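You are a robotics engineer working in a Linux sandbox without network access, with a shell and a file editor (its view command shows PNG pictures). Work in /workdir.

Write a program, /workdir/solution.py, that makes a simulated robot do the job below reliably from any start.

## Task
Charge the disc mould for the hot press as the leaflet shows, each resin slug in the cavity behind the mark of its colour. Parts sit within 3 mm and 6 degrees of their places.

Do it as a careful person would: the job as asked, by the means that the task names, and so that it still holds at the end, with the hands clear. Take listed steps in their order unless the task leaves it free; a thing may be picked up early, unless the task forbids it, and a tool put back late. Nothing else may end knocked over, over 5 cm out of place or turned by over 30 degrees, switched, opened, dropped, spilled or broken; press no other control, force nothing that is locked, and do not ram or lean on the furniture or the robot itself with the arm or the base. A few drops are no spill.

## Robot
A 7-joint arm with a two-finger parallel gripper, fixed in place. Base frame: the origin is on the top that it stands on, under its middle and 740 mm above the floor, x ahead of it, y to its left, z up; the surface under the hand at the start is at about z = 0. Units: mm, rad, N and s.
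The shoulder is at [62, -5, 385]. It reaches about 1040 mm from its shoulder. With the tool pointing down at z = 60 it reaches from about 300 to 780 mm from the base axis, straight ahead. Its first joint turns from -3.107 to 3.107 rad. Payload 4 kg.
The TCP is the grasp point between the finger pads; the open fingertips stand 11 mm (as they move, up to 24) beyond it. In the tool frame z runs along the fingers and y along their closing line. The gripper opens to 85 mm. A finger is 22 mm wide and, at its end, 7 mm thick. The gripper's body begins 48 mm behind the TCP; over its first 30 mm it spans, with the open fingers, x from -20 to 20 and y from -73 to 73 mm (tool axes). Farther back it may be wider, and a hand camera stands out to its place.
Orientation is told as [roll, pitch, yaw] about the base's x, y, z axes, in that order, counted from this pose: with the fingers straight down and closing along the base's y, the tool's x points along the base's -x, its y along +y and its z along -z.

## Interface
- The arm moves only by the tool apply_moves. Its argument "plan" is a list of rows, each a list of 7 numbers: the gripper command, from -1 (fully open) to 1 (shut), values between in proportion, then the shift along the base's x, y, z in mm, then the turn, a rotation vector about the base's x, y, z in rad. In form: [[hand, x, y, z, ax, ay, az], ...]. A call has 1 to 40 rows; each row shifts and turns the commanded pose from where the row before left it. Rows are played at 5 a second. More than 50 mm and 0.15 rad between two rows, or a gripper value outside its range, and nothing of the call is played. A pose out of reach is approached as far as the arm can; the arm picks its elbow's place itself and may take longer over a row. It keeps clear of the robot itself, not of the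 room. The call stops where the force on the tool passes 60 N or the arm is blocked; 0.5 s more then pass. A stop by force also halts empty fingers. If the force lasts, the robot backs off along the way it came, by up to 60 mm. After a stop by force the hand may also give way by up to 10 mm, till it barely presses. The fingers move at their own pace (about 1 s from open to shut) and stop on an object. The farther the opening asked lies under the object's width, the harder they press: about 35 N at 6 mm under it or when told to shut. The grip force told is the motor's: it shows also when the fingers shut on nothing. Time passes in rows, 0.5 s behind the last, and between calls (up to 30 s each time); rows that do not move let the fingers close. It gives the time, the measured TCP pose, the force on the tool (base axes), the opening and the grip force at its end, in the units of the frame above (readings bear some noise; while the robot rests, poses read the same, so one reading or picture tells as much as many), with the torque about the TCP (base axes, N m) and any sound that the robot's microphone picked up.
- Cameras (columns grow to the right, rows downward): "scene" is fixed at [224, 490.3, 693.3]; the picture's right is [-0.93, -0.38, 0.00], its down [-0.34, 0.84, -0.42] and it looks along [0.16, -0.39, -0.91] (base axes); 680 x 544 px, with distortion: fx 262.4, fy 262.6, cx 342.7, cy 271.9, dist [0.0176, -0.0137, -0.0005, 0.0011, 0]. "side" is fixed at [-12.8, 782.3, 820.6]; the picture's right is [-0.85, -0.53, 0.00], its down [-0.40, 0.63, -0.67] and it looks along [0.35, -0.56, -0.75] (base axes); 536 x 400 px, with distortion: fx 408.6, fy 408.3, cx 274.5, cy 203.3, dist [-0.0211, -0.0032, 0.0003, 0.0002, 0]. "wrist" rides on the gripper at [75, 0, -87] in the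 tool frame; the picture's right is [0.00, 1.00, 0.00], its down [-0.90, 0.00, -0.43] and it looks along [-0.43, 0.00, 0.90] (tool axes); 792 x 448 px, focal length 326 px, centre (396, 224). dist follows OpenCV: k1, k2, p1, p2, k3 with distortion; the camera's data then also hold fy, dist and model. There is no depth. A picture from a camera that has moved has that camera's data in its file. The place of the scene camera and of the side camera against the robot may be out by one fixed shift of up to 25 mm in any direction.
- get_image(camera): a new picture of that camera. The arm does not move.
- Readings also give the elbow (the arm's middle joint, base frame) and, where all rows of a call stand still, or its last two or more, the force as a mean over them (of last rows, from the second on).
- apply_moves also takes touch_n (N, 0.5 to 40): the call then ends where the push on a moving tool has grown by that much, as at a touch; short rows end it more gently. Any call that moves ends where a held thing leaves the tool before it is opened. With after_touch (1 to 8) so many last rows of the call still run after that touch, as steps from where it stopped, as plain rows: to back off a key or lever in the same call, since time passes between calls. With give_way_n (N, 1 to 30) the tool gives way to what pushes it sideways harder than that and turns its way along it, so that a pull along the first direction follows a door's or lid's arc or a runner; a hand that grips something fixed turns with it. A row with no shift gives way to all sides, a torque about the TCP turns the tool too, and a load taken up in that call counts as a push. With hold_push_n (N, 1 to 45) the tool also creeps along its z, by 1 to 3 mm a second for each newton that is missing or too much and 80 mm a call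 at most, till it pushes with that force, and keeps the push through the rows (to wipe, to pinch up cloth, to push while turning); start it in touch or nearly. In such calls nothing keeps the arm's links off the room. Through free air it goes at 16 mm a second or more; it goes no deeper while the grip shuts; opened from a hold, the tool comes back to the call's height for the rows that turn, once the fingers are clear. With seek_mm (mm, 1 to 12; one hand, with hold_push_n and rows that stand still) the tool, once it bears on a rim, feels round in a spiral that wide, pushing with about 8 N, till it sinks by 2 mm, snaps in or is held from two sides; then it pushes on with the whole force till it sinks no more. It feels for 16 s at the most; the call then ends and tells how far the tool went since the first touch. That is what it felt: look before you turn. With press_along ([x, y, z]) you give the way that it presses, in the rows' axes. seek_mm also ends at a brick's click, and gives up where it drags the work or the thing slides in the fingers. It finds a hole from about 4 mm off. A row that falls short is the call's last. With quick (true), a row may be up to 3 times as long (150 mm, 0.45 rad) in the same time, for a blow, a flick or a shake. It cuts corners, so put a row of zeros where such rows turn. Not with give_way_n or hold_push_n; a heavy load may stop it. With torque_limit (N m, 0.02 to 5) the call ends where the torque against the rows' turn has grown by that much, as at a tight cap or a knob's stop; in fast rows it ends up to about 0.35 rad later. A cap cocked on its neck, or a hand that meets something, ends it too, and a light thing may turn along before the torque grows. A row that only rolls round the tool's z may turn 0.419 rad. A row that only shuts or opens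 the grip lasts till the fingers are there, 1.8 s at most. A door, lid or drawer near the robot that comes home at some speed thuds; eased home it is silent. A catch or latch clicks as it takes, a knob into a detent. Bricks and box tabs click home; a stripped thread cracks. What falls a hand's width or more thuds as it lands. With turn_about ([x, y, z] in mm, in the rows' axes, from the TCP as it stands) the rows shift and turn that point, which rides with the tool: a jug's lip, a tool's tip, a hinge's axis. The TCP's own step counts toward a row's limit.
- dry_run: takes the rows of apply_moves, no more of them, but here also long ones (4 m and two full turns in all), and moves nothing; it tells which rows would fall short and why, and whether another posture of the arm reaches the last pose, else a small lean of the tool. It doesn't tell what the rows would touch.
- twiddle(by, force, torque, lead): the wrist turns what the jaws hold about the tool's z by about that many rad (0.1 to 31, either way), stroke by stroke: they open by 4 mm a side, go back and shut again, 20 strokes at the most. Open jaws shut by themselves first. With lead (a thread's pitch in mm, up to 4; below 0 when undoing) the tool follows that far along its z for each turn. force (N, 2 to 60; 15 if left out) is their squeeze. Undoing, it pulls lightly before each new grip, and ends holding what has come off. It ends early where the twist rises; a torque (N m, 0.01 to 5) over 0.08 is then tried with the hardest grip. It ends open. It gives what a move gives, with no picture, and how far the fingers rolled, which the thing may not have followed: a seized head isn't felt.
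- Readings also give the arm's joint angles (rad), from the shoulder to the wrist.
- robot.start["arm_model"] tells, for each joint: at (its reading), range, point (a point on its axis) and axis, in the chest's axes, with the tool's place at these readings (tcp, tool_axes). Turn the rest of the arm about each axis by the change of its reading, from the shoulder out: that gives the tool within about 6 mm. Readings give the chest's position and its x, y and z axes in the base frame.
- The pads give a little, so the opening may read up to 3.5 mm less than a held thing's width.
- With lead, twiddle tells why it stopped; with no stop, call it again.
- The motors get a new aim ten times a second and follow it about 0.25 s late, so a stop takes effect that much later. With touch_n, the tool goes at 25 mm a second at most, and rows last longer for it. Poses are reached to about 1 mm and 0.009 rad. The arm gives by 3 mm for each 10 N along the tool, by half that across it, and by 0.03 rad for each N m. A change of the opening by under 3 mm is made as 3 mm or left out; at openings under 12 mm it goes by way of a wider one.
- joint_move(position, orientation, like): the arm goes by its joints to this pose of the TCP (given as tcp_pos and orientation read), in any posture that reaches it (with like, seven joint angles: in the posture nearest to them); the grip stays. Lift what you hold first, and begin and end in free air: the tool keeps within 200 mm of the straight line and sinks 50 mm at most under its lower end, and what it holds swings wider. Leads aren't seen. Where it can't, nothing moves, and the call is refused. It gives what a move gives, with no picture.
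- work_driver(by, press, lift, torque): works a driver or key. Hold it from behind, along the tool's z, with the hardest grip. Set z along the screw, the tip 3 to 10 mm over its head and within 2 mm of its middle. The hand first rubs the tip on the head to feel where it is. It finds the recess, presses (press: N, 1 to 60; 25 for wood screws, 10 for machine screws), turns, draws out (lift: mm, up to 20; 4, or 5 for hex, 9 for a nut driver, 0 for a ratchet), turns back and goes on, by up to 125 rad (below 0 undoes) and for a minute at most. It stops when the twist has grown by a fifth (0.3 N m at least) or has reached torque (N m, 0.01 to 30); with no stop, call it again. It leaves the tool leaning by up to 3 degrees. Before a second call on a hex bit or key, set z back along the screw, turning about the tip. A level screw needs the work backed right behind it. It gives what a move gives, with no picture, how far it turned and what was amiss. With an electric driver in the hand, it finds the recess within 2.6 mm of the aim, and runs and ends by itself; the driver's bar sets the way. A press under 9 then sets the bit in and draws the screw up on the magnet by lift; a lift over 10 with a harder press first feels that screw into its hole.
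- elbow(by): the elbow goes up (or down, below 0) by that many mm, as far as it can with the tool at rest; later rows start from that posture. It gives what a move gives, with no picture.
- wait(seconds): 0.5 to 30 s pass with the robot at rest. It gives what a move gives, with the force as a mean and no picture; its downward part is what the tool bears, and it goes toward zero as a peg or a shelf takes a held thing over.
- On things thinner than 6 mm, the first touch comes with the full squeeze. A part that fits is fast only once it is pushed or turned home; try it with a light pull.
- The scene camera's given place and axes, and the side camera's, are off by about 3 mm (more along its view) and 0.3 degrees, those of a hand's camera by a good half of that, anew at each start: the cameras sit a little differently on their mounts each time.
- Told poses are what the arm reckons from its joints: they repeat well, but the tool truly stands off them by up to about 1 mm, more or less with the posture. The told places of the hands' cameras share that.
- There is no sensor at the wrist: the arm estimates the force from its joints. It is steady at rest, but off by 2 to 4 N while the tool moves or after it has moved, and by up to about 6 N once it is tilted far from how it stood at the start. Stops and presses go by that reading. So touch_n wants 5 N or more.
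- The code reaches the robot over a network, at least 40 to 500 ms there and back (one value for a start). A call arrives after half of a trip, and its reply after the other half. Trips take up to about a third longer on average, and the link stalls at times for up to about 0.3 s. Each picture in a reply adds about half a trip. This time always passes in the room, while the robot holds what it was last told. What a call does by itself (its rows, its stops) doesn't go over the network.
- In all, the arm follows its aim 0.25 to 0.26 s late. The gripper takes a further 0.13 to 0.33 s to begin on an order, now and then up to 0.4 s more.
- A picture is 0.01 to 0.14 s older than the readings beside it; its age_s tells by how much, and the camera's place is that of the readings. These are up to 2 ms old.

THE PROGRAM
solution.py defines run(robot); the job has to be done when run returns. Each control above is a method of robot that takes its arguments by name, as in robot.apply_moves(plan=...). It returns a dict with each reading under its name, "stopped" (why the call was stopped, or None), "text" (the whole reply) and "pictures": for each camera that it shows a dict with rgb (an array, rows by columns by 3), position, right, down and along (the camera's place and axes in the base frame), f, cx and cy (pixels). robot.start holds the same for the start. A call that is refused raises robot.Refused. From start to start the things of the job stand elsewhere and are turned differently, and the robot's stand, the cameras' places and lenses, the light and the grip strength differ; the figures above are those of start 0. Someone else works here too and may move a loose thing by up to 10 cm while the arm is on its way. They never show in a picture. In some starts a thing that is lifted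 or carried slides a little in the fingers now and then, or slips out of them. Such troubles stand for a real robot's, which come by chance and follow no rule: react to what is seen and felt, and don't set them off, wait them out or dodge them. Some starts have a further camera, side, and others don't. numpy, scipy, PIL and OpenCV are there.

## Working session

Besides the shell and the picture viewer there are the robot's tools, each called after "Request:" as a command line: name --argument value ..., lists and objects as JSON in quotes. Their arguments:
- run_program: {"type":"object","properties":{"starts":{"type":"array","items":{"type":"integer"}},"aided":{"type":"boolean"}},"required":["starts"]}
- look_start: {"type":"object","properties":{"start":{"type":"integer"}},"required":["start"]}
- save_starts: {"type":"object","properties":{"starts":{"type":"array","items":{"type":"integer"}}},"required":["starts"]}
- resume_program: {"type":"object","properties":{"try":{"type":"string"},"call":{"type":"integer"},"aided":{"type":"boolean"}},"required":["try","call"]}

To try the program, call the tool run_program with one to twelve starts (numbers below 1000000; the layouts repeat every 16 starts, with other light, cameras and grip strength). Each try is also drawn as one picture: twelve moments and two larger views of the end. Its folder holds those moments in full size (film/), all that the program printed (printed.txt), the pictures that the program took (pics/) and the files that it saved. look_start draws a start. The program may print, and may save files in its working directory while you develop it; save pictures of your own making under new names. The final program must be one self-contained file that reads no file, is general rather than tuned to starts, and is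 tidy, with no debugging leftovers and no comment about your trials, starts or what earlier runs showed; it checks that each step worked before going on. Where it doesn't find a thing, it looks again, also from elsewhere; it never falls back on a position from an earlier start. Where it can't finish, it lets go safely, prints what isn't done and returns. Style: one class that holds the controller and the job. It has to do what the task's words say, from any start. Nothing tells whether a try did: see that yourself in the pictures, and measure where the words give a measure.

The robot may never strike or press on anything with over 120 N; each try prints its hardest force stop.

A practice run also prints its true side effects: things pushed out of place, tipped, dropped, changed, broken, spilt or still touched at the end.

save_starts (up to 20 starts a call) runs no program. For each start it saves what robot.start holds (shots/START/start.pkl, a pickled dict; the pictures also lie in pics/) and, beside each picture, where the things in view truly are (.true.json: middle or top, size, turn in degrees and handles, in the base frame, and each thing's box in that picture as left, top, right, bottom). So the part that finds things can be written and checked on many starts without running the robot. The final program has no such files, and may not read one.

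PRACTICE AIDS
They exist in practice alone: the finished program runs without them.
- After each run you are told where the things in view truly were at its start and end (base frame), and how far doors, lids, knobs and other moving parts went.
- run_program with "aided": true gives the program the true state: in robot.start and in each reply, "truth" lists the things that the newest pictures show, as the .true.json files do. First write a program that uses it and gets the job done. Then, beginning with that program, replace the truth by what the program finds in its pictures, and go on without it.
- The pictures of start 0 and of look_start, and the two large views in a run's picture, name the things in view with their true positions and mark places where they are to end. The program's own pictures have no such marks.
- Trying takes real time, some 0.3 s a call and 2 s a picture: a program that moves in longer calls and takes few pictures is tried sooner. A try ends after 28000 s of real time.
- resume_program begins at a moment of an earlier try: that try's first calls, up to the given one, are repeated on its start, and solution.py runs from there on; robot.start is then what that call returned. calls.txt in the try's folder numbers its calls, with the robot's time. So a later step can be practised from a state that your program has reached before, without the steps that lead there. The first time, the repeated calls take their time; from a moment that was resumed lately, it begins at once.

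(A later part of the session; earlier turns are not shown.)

```bash
cd /workdir; cat dev/src/c_see.py
```

```text
    # ------------------------------------------------------------------ seeing

    @staticmethod
    def edge_field(image, faint):
        """Edge directions as doubled angles, of length near 1 for edges well above `faint`."""
        across, down = (cv2.Sobel(image, cv2.CV_32F, dx, 1 - dx, scale=1 / 8) for dx in (1, 0))
        xx, yy, xy = (cv2.transform(a * b, np.full((1, 3), 1 / 3))
                      for a, b in ((across, across), (down, down), (across, down)))
        return np.dstack([xx - yy, 2 * xy]) / (xx + yy + np.float32(faint ** 2))[..., None]

    @staticmethod
    def sample(image, pixels):
        pixels = np.asarray(pixels, np.float32)
        return cv2.remap(image, pixels[..., 0], pixels[..., 1], cv2.INTER_LINEAR)

    def make_view(self, picture, opening):
        """A picture made ready for measuring: the table scaled to white, and the hand masked out."""
        image = cv2.GaussianBlur(picture["rgb"].astype(np.float32), (0, 0), 0.8)
        pixels = image[::4, ::4].reshape(-1, 3)
        bright = pixels[np.argsort(pixels.sum(1))[int(0.7 * len(pixels)):int(0.92 * len(pixels))]]
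        image /= np.median(bright, axis=0)
        faint = max(0.008, 3.5 * np.median(np.abs(np.diff(image[::3, :, 1], axis=1))))
        told = np.eye(4)
        told[:3] = np.array([picture[key] for key in ("right", "down", "along", "position")], float).T
        view = Item(image=image, faint=faint, field=self.edge_field(image, faint), told=told, tool=self.tool,
                    f=picture["f"], centre=np.array([picture["cx"], picture["cy"]], float),
                    clear=np.zeros(image.shape[:2], np.uint8))
        view.clear[3:-3, 3:-3] = 1
        for points in self.hand(round(opening))[:9]:
            self.blank(view, view.clear, self.apply(self.tool, points), 4)
        return view

    def camera(self, view):
        return view.told @ self.mount

    def project(self, view, points):
        local = self.apply(inv(self.camera(view)), points)
        return view.f * local[..., :2] / np.maximum(local[..., 2:], 1) + view.centre

    def blank(self, view, mask, points, rim):
        """Clears the mask where the convex body of these points shows."""
        points = points[self.apply(inv(self.camera(view)), points)[:, 2] > 15]
        if len(points) > 2:
            hull = cv2.convexHull(np.rint(self.project(view, points)).astype(np.int32))
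            cv2.fillConvexPoly(mask, hull, 0)
            cv2.polylines(mask, [hull], True, 0, 2 * rim)

    def shows(self, view, points, things=None):
        """Which of these points are in the picture and not hidden."""
        seen = self.sample(view.clear, self.project(view, points)[None])[0] > 0
        things = self.present() if things is None else things
        seen[seen] = self.first_hit(self.camera(view)[:3, 3], points[seen], things, 0.6) >= 1
        return seen

    def visible_edges(self, thing, view):
        """The thing's edge samples that this view shows, with the outlines of its walls.
        Of a flat side that shows as a narrow strip, only the lower edge can be trusted."""
        eye = self.apply(inv(thing.pose), self.camera(view)[:3, 3])
        rim, drop = thing.rim, (thing.solids[0].high - thing.solids[0].low)[-1]
        sight = eye - rim[:, :3]
        strip = drop * (sight * np.cross(rim[:, 3:6], UP)).sum(1) / norm(sight, axis=1)
        edges = [thing.edges, rim[(strip < 0) | (strip > 4)], rim[strip > 0] - drop * np.eye(7)[2]]
        edges += [self.circle(radius, low) for radius, low, _ in thing.walls[1:] if eye[2] < low]
        for (radius, low, high), side in product(thing.walls, (-1, 1)):
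            if norm(eye[:2]) > radius + 0.25 * abs(eye[2]):
                angle = np.arctan2(eye[1], eye[0]) + side * np.arccos(radius / norm(eye[:2]))
                x, y = radius * np.cos(angle), radius * np.sin(angle)
                edges.append(self.line((x, y, low), (x, y, high), 3))
        edges = np.vstack(edges)
        probes = self.apply(thing.pose, edges[:, :3] + edges[:, 6:] * UP)
        return edges[self.shows(view, probes, self.present(thing) + [thing])]

    def trace(self, pose, edges, view):
        """Edge samples in the room, their pixels, and the edges' normals in the picture."""
        points = self.apply(pose, edges[:, :3])
        pixels = self.project(view, points)
        way = self.project(view, points + 0.1 * edges[:, 3:6] @ pose[:3, :3].T) - pixels
        return points, pixels, way[:, ::-1] * (1, -1) / (norm(way, axis=1, keepdims=True) + 1e-12)

    def agreement(self, pose, edges, view, shifts):
        """For each shift, how many of the edge samples fall on a like edge of the picture."""
        points, _, normals = self.trace(pose, edges, view)
        field = self.sample(view.field, self.project(view, points + np.array(shifts)[:, None]))
        across, down = normals.T
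        return field[..., 0] @ (across ** 2 - down ** 2) + field[..., 1] @ (2 * across * down)

    def evidence(self, thing, views, shifts=((0, 0, 0),)):
        """How much of the thing's outline the pictures bear out (for each shift), and out of how much."""
        total, count = np.zeros(len(shifts)), 0
        for view in views:
            edges = self.visible_edges(thing, view)
            if len(edges):
                total += self.agreement(thing.pose, edges, view, shifts)
                count += len(edges)
        return total, count

    def match(self, thing, views):
        total, count = self.evidence(thing, views)
        return total[0] / max(count, 15)

    def misfit(self, pose, edges, view, reach):
        """Pixel distances from the model's edges to the picture's, their weights, and their
        derivatives by a shift and turn of the thing and of the camera on its mount."""
        camera = self.camera(view)
        points, pixels, normals = self.trace(pose, edges, view)
        local = self.apply(inv(camera), points)
        scale = view.f / local[:, 2:]
        span = np.maximum(reach * scale, 1.5)
        steps = np.arange(-np.ceil(span.max()) - 1, np.ceil(span.max()) + 1.1, 0.5)
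        probes = pixels[:, None] + steps[:, None] * normals[:, None]
        along = (normals[:, ::-1] * (1, -1))[:, None]
        profile = sum(self.sample(view.image, probes + offset * along) for offset in (-1, 0, 1)) / 3
        slope = norm(profile[:, 2:] - profile[:, :-2], axis=2) / np.sqrt(3)
        before, peak, after = slope[:, :-2], slope[:, 1:-1], slope[:, 2:]
        merit = (peak >= before) * (peak > after) * np.sqrt(peak) * np.exp(-(steps[2:-2] / span) ** 2)
        best = np.arange(len(edges)), merit.argmax(1)
        before, peak, after = before[best], peak[best], after[best]
        error = steps[2:-2][best[1]] + np.clip(0.25 * (after - before) / (2 * peak - before - after + 1e-9), -1, 1)
        weight = (merit[best] > 0) * peak ** 2 / (peak ** 2 + view.faint ** 2) / (1 + (2.5 * error / span[:, 0]) ** 2) ** 2
        by_local = scale * np.c_[normals, -(normals * local[:, :2]).sum(1) / local[:, 2]]
        by_shift = by_local @ camera[:3, :3].T
        return (error, weight, np.c_[by_shift, np.cross(points - pose[:3, 3], by_shift)],
                -np.c_[by_local, np.cross(local, by_local)])

    def fit(self, things, views, sway, reach=5.0, axes=np.eye(3), calibrate=False):
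        """Moves the things, and if asked the camera on its mount, till the edges fit the pictures."""
        believed = [thing.pose for thing in things]
        axes = np.kron(np.eye(2), axes)
        stiffness = axes @ np.diag(np.array(sway, float) ** -2) @ axes.T
        mount_stiffness = np.diag(np.repeat([2.0, 0.004], 3) ** -2) * (1 if calibrate else 1e12)
        for step, width in enumerate(np.geomspace(reach, 1.0, 8)):
            if step % 3 == 0:
                sights = [(i, view, self.visible_edges(thing, view)) for i, thing in enumerate(things) for view in views]
            normal = np.kron(np.eye(len(things) + 1), stiffness)
            normal[-6:, -6:] = mount_stiffness
            pull = np.concatenate([stiffness @ self.change(thing.pose, pose) for thing, pose in zip(things, believed)]
                                  + [calibrate * mount_stiffness @ self.change(self.mount, np.eye(4))])
            for view in views if calibrate else ():
                error, weight, _, by_mount = self.misfit(view.tool, self.pad_edges(), view, width)
                normal[-6:, -6:] += by_mount.T * weight @ by_mount / len(views)
                pull[-6:] += by_mount.T @ (weight * error) / len(views)
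            for i, view, edges in sights:
                if len(edges):
                    error, weight, by_thing, by_mount = self.misfit(things[i].pose, edges, view, width)
                    slopes, index = np.c_[by_thing, by_mount], np.r_[6 * i:6 * i + 6, -6:0]
                    normal[np.ix_(index, index)] += slopes.T * weight @ slopes
                    pull[index] += slopes.T @ (weight * error)
            updates = np.linalg.solve(normal, pull).reshape(-1, 2, 3)
            for thing, update in zip(things, updates):
                thing.pose = self.moved(thing.pose, *update)
            self.mount = self.mount @ self.frame(*updates[-1])

    def sharpness(self, thing, view):
        """How many of the thing's edge samples lie right on an edge of the picture, less a share of all."""
        edges = self.visible_edges(thing, view)
        return np.sum(self.misfit(thing.pose, edges, view, 1.0)[1] - 0.25) if len(edges) else 0.0

    def find_pads(self, view):
        """A first correction of the camera's place on its mount, from where the open fingers show."""
        shifts = np.array(list(product(np.arange(-7.5, 7.6, 0.75), repeat=3))) @ view.tool[:3, :3].T
        best = shifts[self.agreement(view.tool, self.pad_edges(), view, shifts).argmax()]
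        self.mount = self.frame(-best @ view.told[:3, :3])

    def colour(self, points, views, things=None):
        """The middling colour of these points in the views that show them, or None."""
        seen = [self.sample(view.image, self.project(view, points)[None])[0][self.shows(view, points, things)]
                for view in views]
        return np.median(np.vstack(seen), axis=0) if sum(map(len, seen)) > 2 else None

    def own_colour(self, thing, views):
        """The colour of what faces up on a part; its sides mirror the surroundings."""
        if thing.kind not in ROUND:
            spots = [(x, y, thing.top) for x in range(-80, 81, 20) for y in (-20, 20)]
        elif abs(thing.pose[2, 2]) > 0.6:
            spots = [(x, y, thing.top * np.sign(thing.pose[2, 2])) for x, y in product((-6, 0, 6), repeat=2)]
        else:
            spots = [(x, y, z) for x, y, *_ in self.circle(14.5, 0) for z in (-5, 2) if thing.pose[2, :2] @ (x, y) > 9]
        return self.colour(self.apply(thing.pose, spots), views, self.present(thing) + [thing])

    def top_view(self, views, masks, height, corner, shape):
        """The edges that the views agree on at a height, as a map of 2 mm squares."""
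        squares = np.array([[2.0, 0, corner[0]], [0, 2.0, corner[1]], [0, 0, height], [0, 0, 1]])
        total, count = np.zeros((*shape[::-1], 2), np.float32), np.zeros(shape[::-1], np.float32)
        for view, mask in zip(views, masks):
            lens = np.array([[view.f, 0, view.centre[0]], [0, view.f, view.centre[1]], [0, 0, 1]])
            warp = lens @ inv(self.camera(view))[:3] @ squares
            image, valid = (cv2.warpPerspective(layer, warp, shape, flags=cv2.INTER_LINEAR | cv2.WARP_INVERSE_MAP)
                            for layer in (view.image, mask))
            depth = warp[2, 0] * np.arange(shape[0]) + warp[2, 1] * np.arange(shape[1])[:, None] + warp[2, 2]
            valid = np.float32(valid * (depth > 50) * np.clip(2.5 - depth / 300, 0, 1))
            total += self.edge_field(image, 2 * view.faint) * valid[..., None]
            count += valid
        return total / np.maximum(count, min(len(views), 1.5))[..., None]

    def candidates(self, outlines, heights, views, count):
        """The places where one of the level outlines shows best: (index of the outline, place)."""
        masks = [view.clear.copy() for view in views]
        for (view, mask), thing in product(zip(views, masks), self.present()):
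            if thing.kind in ("stand", "leaflet") + ROUND:
                for body in thing.solids:
                    between = [body.corners * share + body.corners[::-1] * (1 - share) for share in (1, 0.8, 0.6)]
                    self.blank(view, mask, self.apply(thing.pose, np.vstack(between)), 3)
            else:
                for pixel in self.trace(thing.pose, self.visible_edges(thing, view), view)[1]:
                    cv2.circle(mask, tuple(int(round(value)) for value in pixel), 3, 0, -1)
        eyes = np.array([view.told[:2, 3] for view in views])
        corner = np.maximum(eyes.min(0) - 450, (-100, -900))
        shape = tuple(int(size) for size in (np.minimum(eyes.max(0) + 450, (900, 1000)) - corner) / 2)
        half = int(np.abs(np.vstack(outlines)[:, :2]).max() / 2) + 2
        best, which = np.zeros(shape[::-1], np.float32), np.zeros(shape[::-1], int)
        for level, height in enumerate(heights):
            edges = cv2.copyMakeBorder(self.top_view(views, masks, height, corner, shape), *[half] * 4, cv2.BORDER_CONSTANT)
            for index, outline in enumerate(outlines):
                stencil = np.zeros((2 * half + 1, 2 * half + 1, 2), np.float32)
                x, y, _, dx, dy = outline.T[:5]
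                cells = np.rint(y / 2).astype(int) + half, np.rint(x / 2).astype(int) + half
                np.add.at(stencil, cells, np.c_[dy * dy - dx * dx, -2 * dx * dy] / len(outline))
                score = cv2.matchTemplate(edges, cv2.GaussianBlur(stencil, (0, 0), 0.6), cv2.TM_CCORR)
                which[score > best] = level * len(outlines) + index
                best = np.maximum(best, score)
        for _ in range(count):
            _, score, _, (column, row) = cv2.minMaxLoc(best)
            if score < 0.12:
                return
            level, index = divmod(which[row, column], len(outlines))
            yield index, np.array([corner[0] + 2 * column, corner[1] + 2 * row, heights[level]])
            cv2.circle(best, (column, row), 11, 0, -1)

    @staticmethod
    def plate_kind(colour):
        red, green, blue = colour / colour.max()
        return "block" if blue > 0.7 else "plate" if green < 0.55 else "liner"

    def find_flat(self, thing, views, heights, sway=RESTING):
        """Looks for a board or plate whose top is at one of these heights."""
        turns = np.radians(np.arange(0, 360 if thing.kind == "bolster" else 180, 3.0))
        face = np.vstack([thing.rim, thing.edges[np.abs(thing.edges[:, 2] - thing.top) < 2]])
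        spins = [self.frame(turn=turn * UP) for turn in turns]
        outlines = [np.c_[self.apply(spin, face[:, :3]), self.apply(spin, face[:, 3:6])] for spin in spins]
        trial, found, best = self.model(thing.kind), None, 0.5
        for index, place in self.candidates(outlines, heights, views, 5):
            trial.pose = self.frame(place - thing.top * UP, turns[index] * UP)
            self.fit([trial], views, sway, 6)
            colour, score = self.own_colour(trial, views), self.match(trial, views)
            if thing.kind in HEIGHT and (colour is None or self.plate_kind(colour) != thing.kind):
                continue
            if score > best:
                found, best = trial.pose, score
        thing.pose = found

    def scan(self, thing, poses, shifts, views):
        """These poses, each with the shift that suits it, in the order in which the pictures bear them out."""
        results = []
        for thing.pose in poses:
            total, count = self.evidence(thing, views, shifts)
            results.append((0.2 * count - total.max(), self.moved(thing.pose, shifts[total.argmax()])))
        return [pose for _, pose in sorted(results, key=lambda result: result[0])]

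    def find_leaflet(self, views):
        """The leaflet stands behind the bolster; it only matters as something to keep clear of."""
        behind = self.bolster.pose @ self.frame((0, 230, -BOLSTER_HEIGHT))
        shifts = np.array(list(product(range(-90, 91, 4), range(-90, 91, 4), [0])))
        poses = [self.moved(behind, 0, np.radians(turn) * UP) for turn in range(-10, 11)]
        self.leaflet.pose = self.scan(self.leaflet, poses, shifts, views)[0]
        self.fit([self.leaflet], views, LEVEL)

    def mark_for(self, colour):
        """The cavity whose mark is most like this colour."""
        def shade(rgb):
            return np.r_[(rgb - rgb.mean()) / (rgb.max() + 0.15), 0.3 * rgb.mean()]
        return int(np.argmin([norm(shade(colour) - shade(mark)) for mark in self.marks]))

    def looks_like(self, part, colour):
        if colour is None:
            return False
        if part.kind not in ROUND:
            return self.plate_kind(colour) == part.kind
        steel = colour.min() > 0.7 * colour.max() and colour.mean() > 0.42
        return steel if part.kind == "punch" else not steel and part.cavity in (None, self.mark_for(colour))

    def identify(self, place, views):
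        """The slug or punch, standing or lying, that explains best what shows at a place."""
        views = sorted((view for view in views if self.shows(view, place[None] + 5 * UP)[0]),
                       key=lambda view: norm(view.told[:3, 3] - place))[:4]
        shifts = np.array(list(product(np.arange(-10, 11, 2.0), np.arange(-10, 11, 2.0), [0])))
        ground = self.ground(np.array(self.circle(22, 0))[:, :3] + place)
        base = place * (1, 1, 0) + np.percentile(ground, 40) * UP
        found, best = None, -np.inf
        for kind, tilt, step, height, sway, doubt in ATTITUDES:
            trial = self.model(kind)
            poses = [self.frame(base + height * UP, np.radians(heading) * UP) @ self.frame(turn=(0, np.radians(tilt), 0))
                     for heading in range(0, 360, step)]
            trial.pose = self.scan(trial, poses, shifts, views)[0]
            if sway is not ANYHOW:
                trial.pose[2, 3] = self.ground(trial.pose[:3, 3])[0] + height
            self.fit([trial], views, sway, 4)
            (total, count), colour = self.evidence(trial, views), self.own_colour(trial, views)
            middle = trial.pose[None, :3, 3]
            if (not self.looks_like(trial, colour) or self.gap(middle, self.present()) < 5
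                    or self.ground(middle)[0] > self.ground(middle, self.leaflet)[0]):
                continue
            self.note("-", kind, tilt, trial, total, count, colour)
            score = total[0] - 0.45 * count - (0 if sway is ANYHOW and np.ptp(ground) > 2 else doubt)
            if total[0] > 0.44 * max(count, 30) and score > best:
                found, best = trial, score
                found.sway, found.cavity = sway, self.mark_for(colour) if kind == "slug" else None
        return found

    @staticmethod
    def adopt(found, parts):
        """Takes what was found for the first of these parts that it could be."""
        for part in parts if found else ():
            if part.kind == found.kind and found.cavity in (None, part.cavity):
                part.pose, part.sway = found.pose, found.sway
                return

    def find_round(self, views, heights):
        """Looks for the slugs and punches whose places aren't known."""
        rings = [np.array(self.circle(WIDTH[kind] / 2, 0)) for kind in ROUND]
        for _, place in self.candidates(rings, heights, views, 20):
            lost = [part for part in self.parts if part.kind in ROUND and part.pose is None]
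            if not lost:
                return
            if any(thing.kind in ROUND and norm(thing.pose[:2, 3] - place[:2]) < 25 for thing in self.present()):
                continue
            self.adopt(self.identify(place, views), lost)

    def read_marks(self, views):
        spots = np.array([(x, MARKS_ROW + y, 0) for x in (-7, 0, 7) for y in (-2, 2)], float)
        marks = [self.colour(self.apply(self.bolster.pose, spots + (x, 0, 0)), views) for x in CAVITIES]
        return [] if any(mark is None for mark in marks) else marks
```

```bash
cd /workdir; cat dev/src/d_move.py dev/src/e_plan.py
```

```text
    # ------------------------------------------------------------------ moving

    def take(self, reply):
        """Takes over the readings of a reply."""
        self.reply = reply
        self.tool = self.frame(reply["tcp_pos"])
        self.tool[:3, :3] = Rotation.from_euler("xyz", reply["orientation"]).as_matrix() @ TOOL_DOWN
        if self.held:
            self.held.pose = self.tool @ self.grasp

    def rows(self, poses, step, turn):
        rows, start = [], self.aim
        for pose in poses:
            change = self.change(start, pose)
            count = int(max(norm(change[:3]) / step, norm(change[3:]) / turn)) + 1
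            rows += [[self.command, *(change / count).tolist()]] * count
            start = pose
        return rows

    def move(self, poses, step=30.0, **options):
        """Goes straight from pose to pose; tells whether it got to the last one."""
        rows = self.rows(poses, step, 0.12)
        for first in range(0, len(rows), 40):
            self.take(self.robot.apply_moves(plan=rows[first:first + 40], **options))
            if self.reply["stopped"]:
                self.aim = self.tool
                self.note("stopped", self.reply["stopped"], self.reply["tcp_pos"], self.reply["ft_force"])
                return False
        miss = self.change(poses[-1], self.tool)
        arrived = norm(miss[:3]) < 8 and norm(miss[3:]) < 0.05
        self.aim = poses[-1] if arrived else self.tool
        if not arrived: self.note("missed", miss, self.reply["joint angles"])
        return arrived

    def rise(self, height, **options):
        return self.move([self.moved(self.aim, height * UP)], 15, **options)

    def open_to(self, opening):
        self.command = float(np.clip(1 - opening / 42.5, -1, 1))
        self.take(self.robot.apply_moves(plan=[[self.command, 0, 0, 0, 0, 0, 0]] * 2))

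    def settle(self):
        """Lets the arm come to rest, and draws the sum of the rows towards where it does rest."""
        self.take(self.robot.wait(seconds=0.5))
        self.aim = self.moved(self.aim, *(0.6 * self.change(self.aim, self.tool)).reshape(2, 3))

    def look(self):
        self.settle()
        return self.make_view(self.robot.get_image(camera="wrist")["pictures"]["wrist"], self.reply["grip_width"])

    def posture(self, pose):
        """A tool pose as the arm feels it: the wrist's bearing and radius, the TCP's height,
        the tool's lean (sideways, outward), and its roll away from camera-outward."""
        wrist = pose[:3, 3] - HAND_LENGTH * pose[:3, 2] - self.shoulder
        bearing = np.arctan2(wrist[1], wrist[0])
        axes = self.frame(turn=-bearing * UP)[:3, :3] @ pose[:3, :3] @ CAMERA_OUTWARD
        lean = np.array([-axes[1, 2], axes[0, 2]])
        lean *= np.arctan2(norm(lean), axes[2, 2]) / (norm(lean) + 1e-12)
        roll = np.arctan2(axes[1, 0] - axes[0, 1], axes[0, 0] + axes[1, 1])
        return np.array([bearing, norm(wrist[:2]), pose[2, 3], *lean, roll])

    def pose_at(self, posture):
        bearing, radius, height, side, outward, roll = posture
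        pose = self.frame(turn=bearing * UP) @ self.frame((radius, 0, 0), (side, outward, 0)) @ self.frame(turn=roll * UP)
        pose[:3, :3] = pose[:3, :3] @ CAMERA_OUTWARD
        pose[:2, 3] += self.shoulder[:2] + HAND_LENGTH * pose[:2, 2]
        pose[2, 3] = height
        return pose

    def joints(self, pose):
        """Roughly the joint angles that reach a pose with the elbow up; None out of reach."""
        bearing, radius = self.posture(pose)[:2]
        rise = pose[2, 3] - HAND_LENGTH * pose[2, 2] - self.shoulder[2]
        span = np.hypot(radius, rise)
        if not WRIST_RANGE[0] - 8 < span < WRIST_RANGE[1] + 8:
            return None
        shoulder = np.arctan2(radius, rise) - np.arccos((UPPER_ARM ** 2 + span ** 2 - FOREARM ** 2) / (2 * UPPER_ARM * span))
        elbow = np.arccos((span ** 2 - UPPER_ARM ** 2 - FOREARM ** 2) / (2 * UPPER_ARM * FOREARM))
        forearm = self.frame(turn=bearing * UP) @ self.frame(turn=(0, shoulder + elbow - np.pi, 0))
        axes = forearm[:3, :3].T @ pose[:3, :3] @ CAMERA_OUTWARD
        swivel = np.arctan(axes[1, 2] / (axes[0, 2] + 1e-9))
        bend = np.arctan2(axes[0, 2] * np.cos(swivel) + axes[1, 2] * np.sin(swivel), axes[2, 2])
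        twist = np.arctan2(axes[1, 0] - axes[0, 1], axes[0, 0] + axes[1, 1])
        return np.array([bearing, shoulder, 0, elbow, swivel, bend, twist - swivel])

    def strain(self, pose):
        """How awkward a pose is for the arm; infinite where it can't be held."""
        _, radius, _, side, outward, roll = self.posture(pose)
        lean = np.hypot(side, outward)
        span = np.hypot(radius, pose[2, 3] - HAND_LENGTH * pose[2, 2] - self.shoulder[2])
        if lean > 1.0 or abs(roll) > 2.95 or not WRIST_RANGE[0] < span < WRIST_RANGE[1]:
            return np.inf
        joints = self.joints(pose)
        if abs(joints[5]) > 1.9 or abs(joints[6]) > 2.95 and abs(joints[5]) > 0.25:
            return np.inf
        cramp = max(0, WRIST_RANGE[0] + 20 - span, span + 25 - WRIST_RANGE[1])
        return 0.3 * roll ** 2 + 2 * lean + cramp / 12 + 2 * max(0, abs(joints[6]) - 2.4) * min(1, 4 * abs(joints[5]))

    def room(self, points, things):
        """The least distance from the points to the things and to the top that they stand on."""
        return self.gap(points, things, min(30, points[:, 2].min()))

    def clearance(self, pose, opening, things):
        return self.room(self.apply(pose, np.vstack(self.hand(round(opening)))), things)

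    def route(self, start, end, opening, part=None, grasp=None):
        """Poses that swing the tool round the arm's axis from start to end, as low as is safe."""
        def safe(pose):
            away = [norm(self.change(stop, pose) * (1, 1, 0, 100, 100, 100)) for stop in (start, end)]
            rising = away[0] < 1 and pose[2, 3] > start[2, 3]
            need = 0.5 + min(away) / 4
            return self.joints(pose) is not None and (rising or self.clearance(pose, opening, things) > min(12, need) and (
                part is None or self.room(self.apply(pose @ grasp, part.skin), things) > min(margin, need)))

        things = self.present(part)
        margin = 28 if part and part.kind not in ROUND else 12  # a plate's ends sink far if it swings
        first, last = self.posture(start), self.posture(end)
        for height, radius in ((0, 999), (150, 999), (200, 999), (200, 450), (270, 450), (370, 400)):
            lifted = [np.r_[ends[:2], max(ends[2], min(height, 200)), ends[3:]] for ends in (first, last)]
            inner = [np.r_[ends[0], min(ends[1], radius), max(ends[2], height), ends[3:]] for ends in lifted]
            corners, path = [first, lifted[0], inner[0], inner[1], lifted[1], last], []
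            for a, b in zip(corners, corners[1:]):
                count = 2 * int(np.ceil(norm((b - a) * (max(a[1], b[1]), 1, 1, 300, 300, 220)) / 40 - 1e-6))
                path += [self.pose_at(a + (b - a) * (i + 1) / count) for i in range(count)]
            if all(map(safe, path)):
                return path[1::2] or [end]
        return None

    def feasible(self, legs):
        """Asks the robot whether it could follow these legs from where it stands."""
        stride = sum(map(len, legs)) // (36 - len(legs)) + 1
        poses = [pose for leg in legs for pose in leg[::-stride][::-1]]
        try:
            text = self.robot.dry_run(plan=self.rows(poses, 4000, 7))["text"]
        except self.robot.Refused as why:
            self.note("dry refused", why)
            return False
        if "short" in text: self.note("dry", text[:260])
        return "short" not in text

    def swing(self, pose):
        """Goes by the joints to a pose, ending with the elbow up."""
        joints = self.joints(pose)
        if joints is None:
            return False
        try:
            self.take(self.robot.joint_move(
                position=pose[:3, 3].tolist(), like=np.clip(joints, -3, 3).tolist(),
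                orientation=Rotation.from_matrix(pose[:3, :3] @ TOOL_DOWN).as_euler("xyz").tolist()))
        except self.robot.Refused as why:
            self.note("swing refused", why)
            return False
        self.aim = self.tool if self.reply["stopped"] else pose
        self.note("swing", joints, self.reply["joint angles"], self.reply["stopped"])
        return not self.reply["stopped"]

    def unwind(self):
        """Puts the elbow back up and the wrist straight where they have wandered off."""
        joints, wanted = np.array(self.reply["joint angles"]), self.joints(self.aim)
        if wanted is not None and (abs(joints[2]) > 0.45 or abs(joints[4] - wanted[4]) > 1.5):
            self.note("unwind", joints)
            self.swing(self.aim)

    def travel(self, end):
        opening = max(self.reply["grip_width"], 42.5 * (1 - self.command))
        path = self.route(self.aim, end, opening, self.held, self.grasp)
        if path is None: self.note("no route")
        return path is not None and self.move(path, 25 if self.held else 45)

    def viewpoint(self, place, aside, distance):
        """A tool pose from which the camera sees a place from one side, or None."""
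        bearing = np.arctan2(*(place - self.shoulder)[1::-1])
        for extra, lean in product((0, 50, 110), (0, 0.15, -0.15, 0.3, -0.3, 0.45, -0.45, 0.6)):
            axes = self.frame(turn=bearing * UP)[:3, :3] @ self.frame(turn=(0, lean, 0))[:3, :3] @ CAMERA_OUTWARD
            pose = self.frame(place + axes @ (0, aside, -distance - extra))
            pose[:3, :3] = axes
            if self.strain(pose) < 2.2 and self.clearance(pose, 85, self.present()) > 25:
                return pose
        return None

    def inspect(self, place, distance=130.0):
        """Close pictures of a place from two sides."""
        poses = [self.viewpoint(place, aside, distance) for aside in (-55, 55)]
        poses = sorted((pose for pose in poses if pose is not None), key=lambda pose: norm(pose[:3, 3] - self.aim[:3, 3]))
        views, self.command = [], -1.0
        for pose in poses:
            if self.travel(pose):
                self.unwind()
                views.append(self.look())
        return views

    def survey(self, height=0.0):
        """Pictures of the whole top, taken from above everything that stands on it."""
        poses = [self.frame(np.add(place, height * UP), np.radians(heading) * UP) @ self.frame(turn=(0, np.radians(tilt), 0))
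                 for place, heading, tilt in SURVEY]
        for pose in poses:
            pose[:3, :3] = pose[:3, :3] @ TOOL_DOWN
        self.command = -1.0
        if self.leaflet.pose is None:
            self.rise(max(0, 370 - self.aim[2, 3]))
            self.swing(poses[0])
            self.find_pads(self.look())
        else:
            self.travel(poses[0])
            self.unwind()
        views = []
        for pose in poses:
            self.move([pose], 45)
            views.append(self.look())
        return views

    # ------------------------------------------------------------------ choosing grips

    def seat(self, part):
        """Where a part belongs in the mould."""
        if part.kind in ROUND:
            height = SEAT[part.kind] - SEAT["block"] - self.block.top + part.top
            return self.block.pose @ self.frame((CAVITIES[part.cavity], 0, height))
        return self.bolster.pose @ self.frame((0, 0, SEAT[part.kind] + part.top))

    def grips(self, part, final):
        """The ways to hold a part across its y axis: (cost, the tool's pose in the part's axes)."""
        def grip(anchor, tilt, depth):
            pose = self.frame(anchor, (0, tilt, 0))
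            pose[:3, :3] = pose[:3, :3] @ TOOL_DOWN
            return pose @ self.frame((depth - self.fingertip(WIDTH[part.kind])) * UP)

        if part.kind in ROUND:
            for tilt in np.radians(np.arange(-24, 25, 8) if final else np.arange(-170, 181, 10)):
                cost = 4 * abs(tilt) if final else 0.5 * abs(tilt)
                if part.kind == "punch":
                    yield cost, grip((0, 0, 10), tilt, 8) if abs(tilt) < 1.8 else grip((0, 0, -7), tilt, 5)
                elif abs(tilt) < 1.6:
                    yield 1.5 * cost, grip((0, 0, 4), tilt, max(5.5 - 10 * abs(np.sin(tilt)), 1 if final else 5))
            return
        offsets, per_mm, dips = {"liner": ((15, 30, 45), 0.07, (10, 6.5, 2)), "block": ((15, 30), 0.15, (20, 13)),
                                 "plate": ((8, 18, 30), 0.12, (16, 8, 5))}[part.kind]
        offsets += () if final else (60, 75, 88)
        for offset, tilt, (rank, dip) in product((0, *offsets, *np.negative(offsets)),
                                                 np.radians(np.arange(-40, 41, 8)), enumerate(dips)):
            depth = (dip - 11 * abs(np.sin(tilt))) / np.cos(tilt)
            if dip > 13 * abs(np.sin(tilt)):
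                pose = grip((offset, 0, part.top), tilt, depth)
                x, _, z = self.apply(inv(pose), (PINS[0], 0, part.top)) - CAMERA_PLACE
                unseen = 0 if part.kind == "block" else 20 * max(0, np.arctan2(x, z) - 0.03) + 10 * max(0, -tilt - 0.3)
                yield per_mm * abs(offset) + 2 * abs(tilt) + 4 * rank + unseen, pose

    def spins(self, part, pose):
        """The poses that a part at this pose can't be told from, the first with a level y axis."""
        if part.kind not in ROUND:
            return [pose, pose @ self.frame(turn=np.pi * UP)]
        if part.kind == "slug" and pose[2, 2] < 0:
            pose = pose @ self.frame(turn=(np.pi, 0, 0))
        level = np.arctan2(pose[2, 1], pose[2, 0])
        return [pose @ self.frame(turn=(level + turn) * UP) for turn in np.radians(np.arange(0, 360, 15))]

    @staticmethod
    def retreat(pose):
        """The steepest way up that keeps the fingers beside what lies between them."""
        way = UP - pose[2, 1] * pose[:3, 1]
        return way / norm(way)

    def cheapest(self, poses, rate):
        """The three best of these tool poses, by the arm's strain and by what `rate` adds to it."""
        rated = []
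        for strain, index in sorted((self.strain(pose), index) for index, pose in enumerate(poses)):
            if strain == np.inf or len(rated) == 3 and strain > rated[-1][0]:
                break
            cost, pose = rate(poses[index])
            if cost < np.inf:
                rated = sorted(rated + [(strain + cost, pose)], key=lambda entry: entry[0])[:3]
        return rated

    def shaft(self, pose, way, openings, things, least):
        """The cost of coming straight down to a pose: infinite with less room than `least`."""
        room = self.clearance(pose, openings[0], things)
        for height in (0, 12, 28, 50, HOVER):
            higher = self.moved(pose, height * way)
            if room < least or self.strain(higher) == np.inf:
                return np.inf
            room = min(room, self.clearance(higher, openings[1], things))
        return 0.5 * max(0, 7 - room) if room >= least else np.inf

    def rate_pick(self, part, pose):
        if abs(pose[2, 1]) > 0.55:
            return np.inf, pose
        width = WIDTH[part.kind]
        least = -0.5 if part.kind == "liner" and pose[2, 3] < 36 else 1.5
        return 4 * abs(pose[2, 1]) + self.shaft(pose, self.retreat(pose), (width, width + 16), self.present(part), least), pose

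    def letting_go(self, part, pose, final):
        """How far above a pose the hand has to let go for want of room; None if that is too high."""
        others, height = self.present(part), 0.0
        most = {"liner": 38.0, "slug": 22.5}.get(part.kind, 0.0) if final else 2.0
        while height <= most:
            room = self.clearance(self.moved(pose, height * UP), WIDTH[part.kind], others)
            if room > 0.95:
                return height
            height += max(0.5, 1 - room)
        return None

    def rate_place(self, part, pose, final):
        height = self.letting_go(part, pose, final) if abs(pose[2, 1]) < 0.2 else None
        if height is None:
            return np.inf, pose
        width, low = WIDTH[part.kind], self.moved(pose, height * UP)
        loose = [thing for thing in self.present(part) if thing is not self.block or part.kind != "slug"]
        return 0.1 * height + self.shaft(low, UP, (width, width + 9), loose, 0.9), pose

    def above(self, part, pose, final):
        """The pose high over a place from which a held part is taken down to it."""
        return self.moved(pose, (PIN_HEIGHT + 36 - SEAT[part.kind] if final and part.kind not in ROUND else HOVER) * UP)

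    def plan(self, part, goals, final):
        """The easiest grip with which the arm can take a part from where it is to one of the goals."""
        order = counter()
        queue = [(cost + 1.5 * part.tries.count((final, index)), next(order), (final, index), grip, None, None)
                 for index, (cost, grip) in enumerate(self.grips(part, final))]
        heapq.heapify(queue)
        starts, ends = self.spins(part, part.pose), [spin for goal in goals for spin in self.spins(part, goal)]
        opening, asked = WIDTH[part.kind], 0
        while queue and asked < 25:
            cost, _, choice, grip, pick, place = heapq.heappop(queue)
            if pick is None:
                picks = self.cheapest([start @ grip for start in starts], lambda pose: self.rate_pick(part, pose))
                places = picks and self.cheapest([end @ grip for end in ends], lambda pose: self.rate_place(part, pose, final))
                for (first, pick), (second, place) in product(picks, places):
                    heapq.heappush(queue, (cost + first + second, next(order), choice, grip, pick, place))
                continue
            asked += 1
            hover, lifted = self.moved(pick, HOVER * self.retreat(pick)), self.moved(pick, HOVER * UP)
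            over = self.above(part, place, final)
            low = self.moved(place, self.letting_go(part, place, final) * UP)
            legs = [self.route(self.aim, hover, opening + 16), [pick], [lifted],
                    self.route(lifted, over, opening, part, inv(grip)), [low], [over]]
            if all(legs) and self.feasible(legs):
                self.note("plan", part.kind, final, cost, grip, self.posture(pick), self.posture(place))
                return Item(choice=choice, pick=pick, place=place, goal=place @ inv(grip), final=final, cost=cost)
        return None

    def rests(self, part, tilt):
        """Poses at free places near the charge board in which a round part can be put down, at a tilt."""
        board = self.bolster if self.tray.pose is None else self.tray
        others = [thing for thing in self.present(part) if thing is not self.tray]
        ring, spots = np.array(self.circle(30, 0))[::6, :3], []
        for spot in self.apply(board.pose, list(product(range(-160, 161, 40), range(-240, 241, 40), [0]))):
            heights = self.ground(np.vstack([ring + spot, spot]), part)
            spot[2] = heights.max()
            if 390 < norm((spot - self.shoulder)[:2]) < 540 and np.ptp(heights) < 1 and spot[2] < 12:
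                room = self.gap(spot[None] + 12 * UP, others, 130)
                if room > 50:
                    spots.append((0.1 * norm(spot - board.pose[:3, 3]) - room, len(spots), spot))
        lean = self.frame(turn=(0, np.radians(tilt), 0))
        height = -self.apply(lean, part.corners)[:, 2].min()
        headings = np.arange(8) * np.pi / 4 if tilt % 180 else [0]
        return [self.frame(spot + height * UP, heading * UP) @ lean
                for _, _, spot in sorted(spots)[:8:2] for heading in headings]

    def berths(self, part):
        """Level poses near a plate's own from which it could be taken to the mould, the easiest first."""
        pose, rated = part.pose, []
        level = self.frame(pose[:3, 3] * (1, 1, 0), np.arctan2(pose[1, 0], pose[0, 0]) * UP)
        for shift in ((55, 0), (-55, 0), (90, 0), (-90, 0), (0, 50), (0, -50), (0, 110), (0, -110)):
            berth = level @ self.frame((*shift, 0))
            ground = self.ground(self.apply(berth, part.skin), part).max()
            part.pose = self.moved(berth, (ground + part.top) * UP)
            plan = self.plan(part, [self.seat(part)], True) if ground < RACK_HEIGHT + 1 else None
            rated += [(plan.cost + 0.1 * norm(shift), part.pose)] if plan else []
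        part.pose = pose
        return [berth for _, berth in sorted(rated, key=lambda entry: entry[0])]

    def choose(self, part):
        """A plan that takes a part to its place or, failing that, to where a better grip on it can be had."""
        plan = self.plan(part, [self.seat(part)], True)
        for tilt in (0, 20, 90, 110, 180) if part.kind in ROUND else ():
            plan = plan or self.plan(part, self.rests(part, tilt), False)
        for berth in self.berths(part) if plan is None and part.kind not in ROUND else ():
            plan = plan or self.plan(part, [berth], False)
        return plan
```

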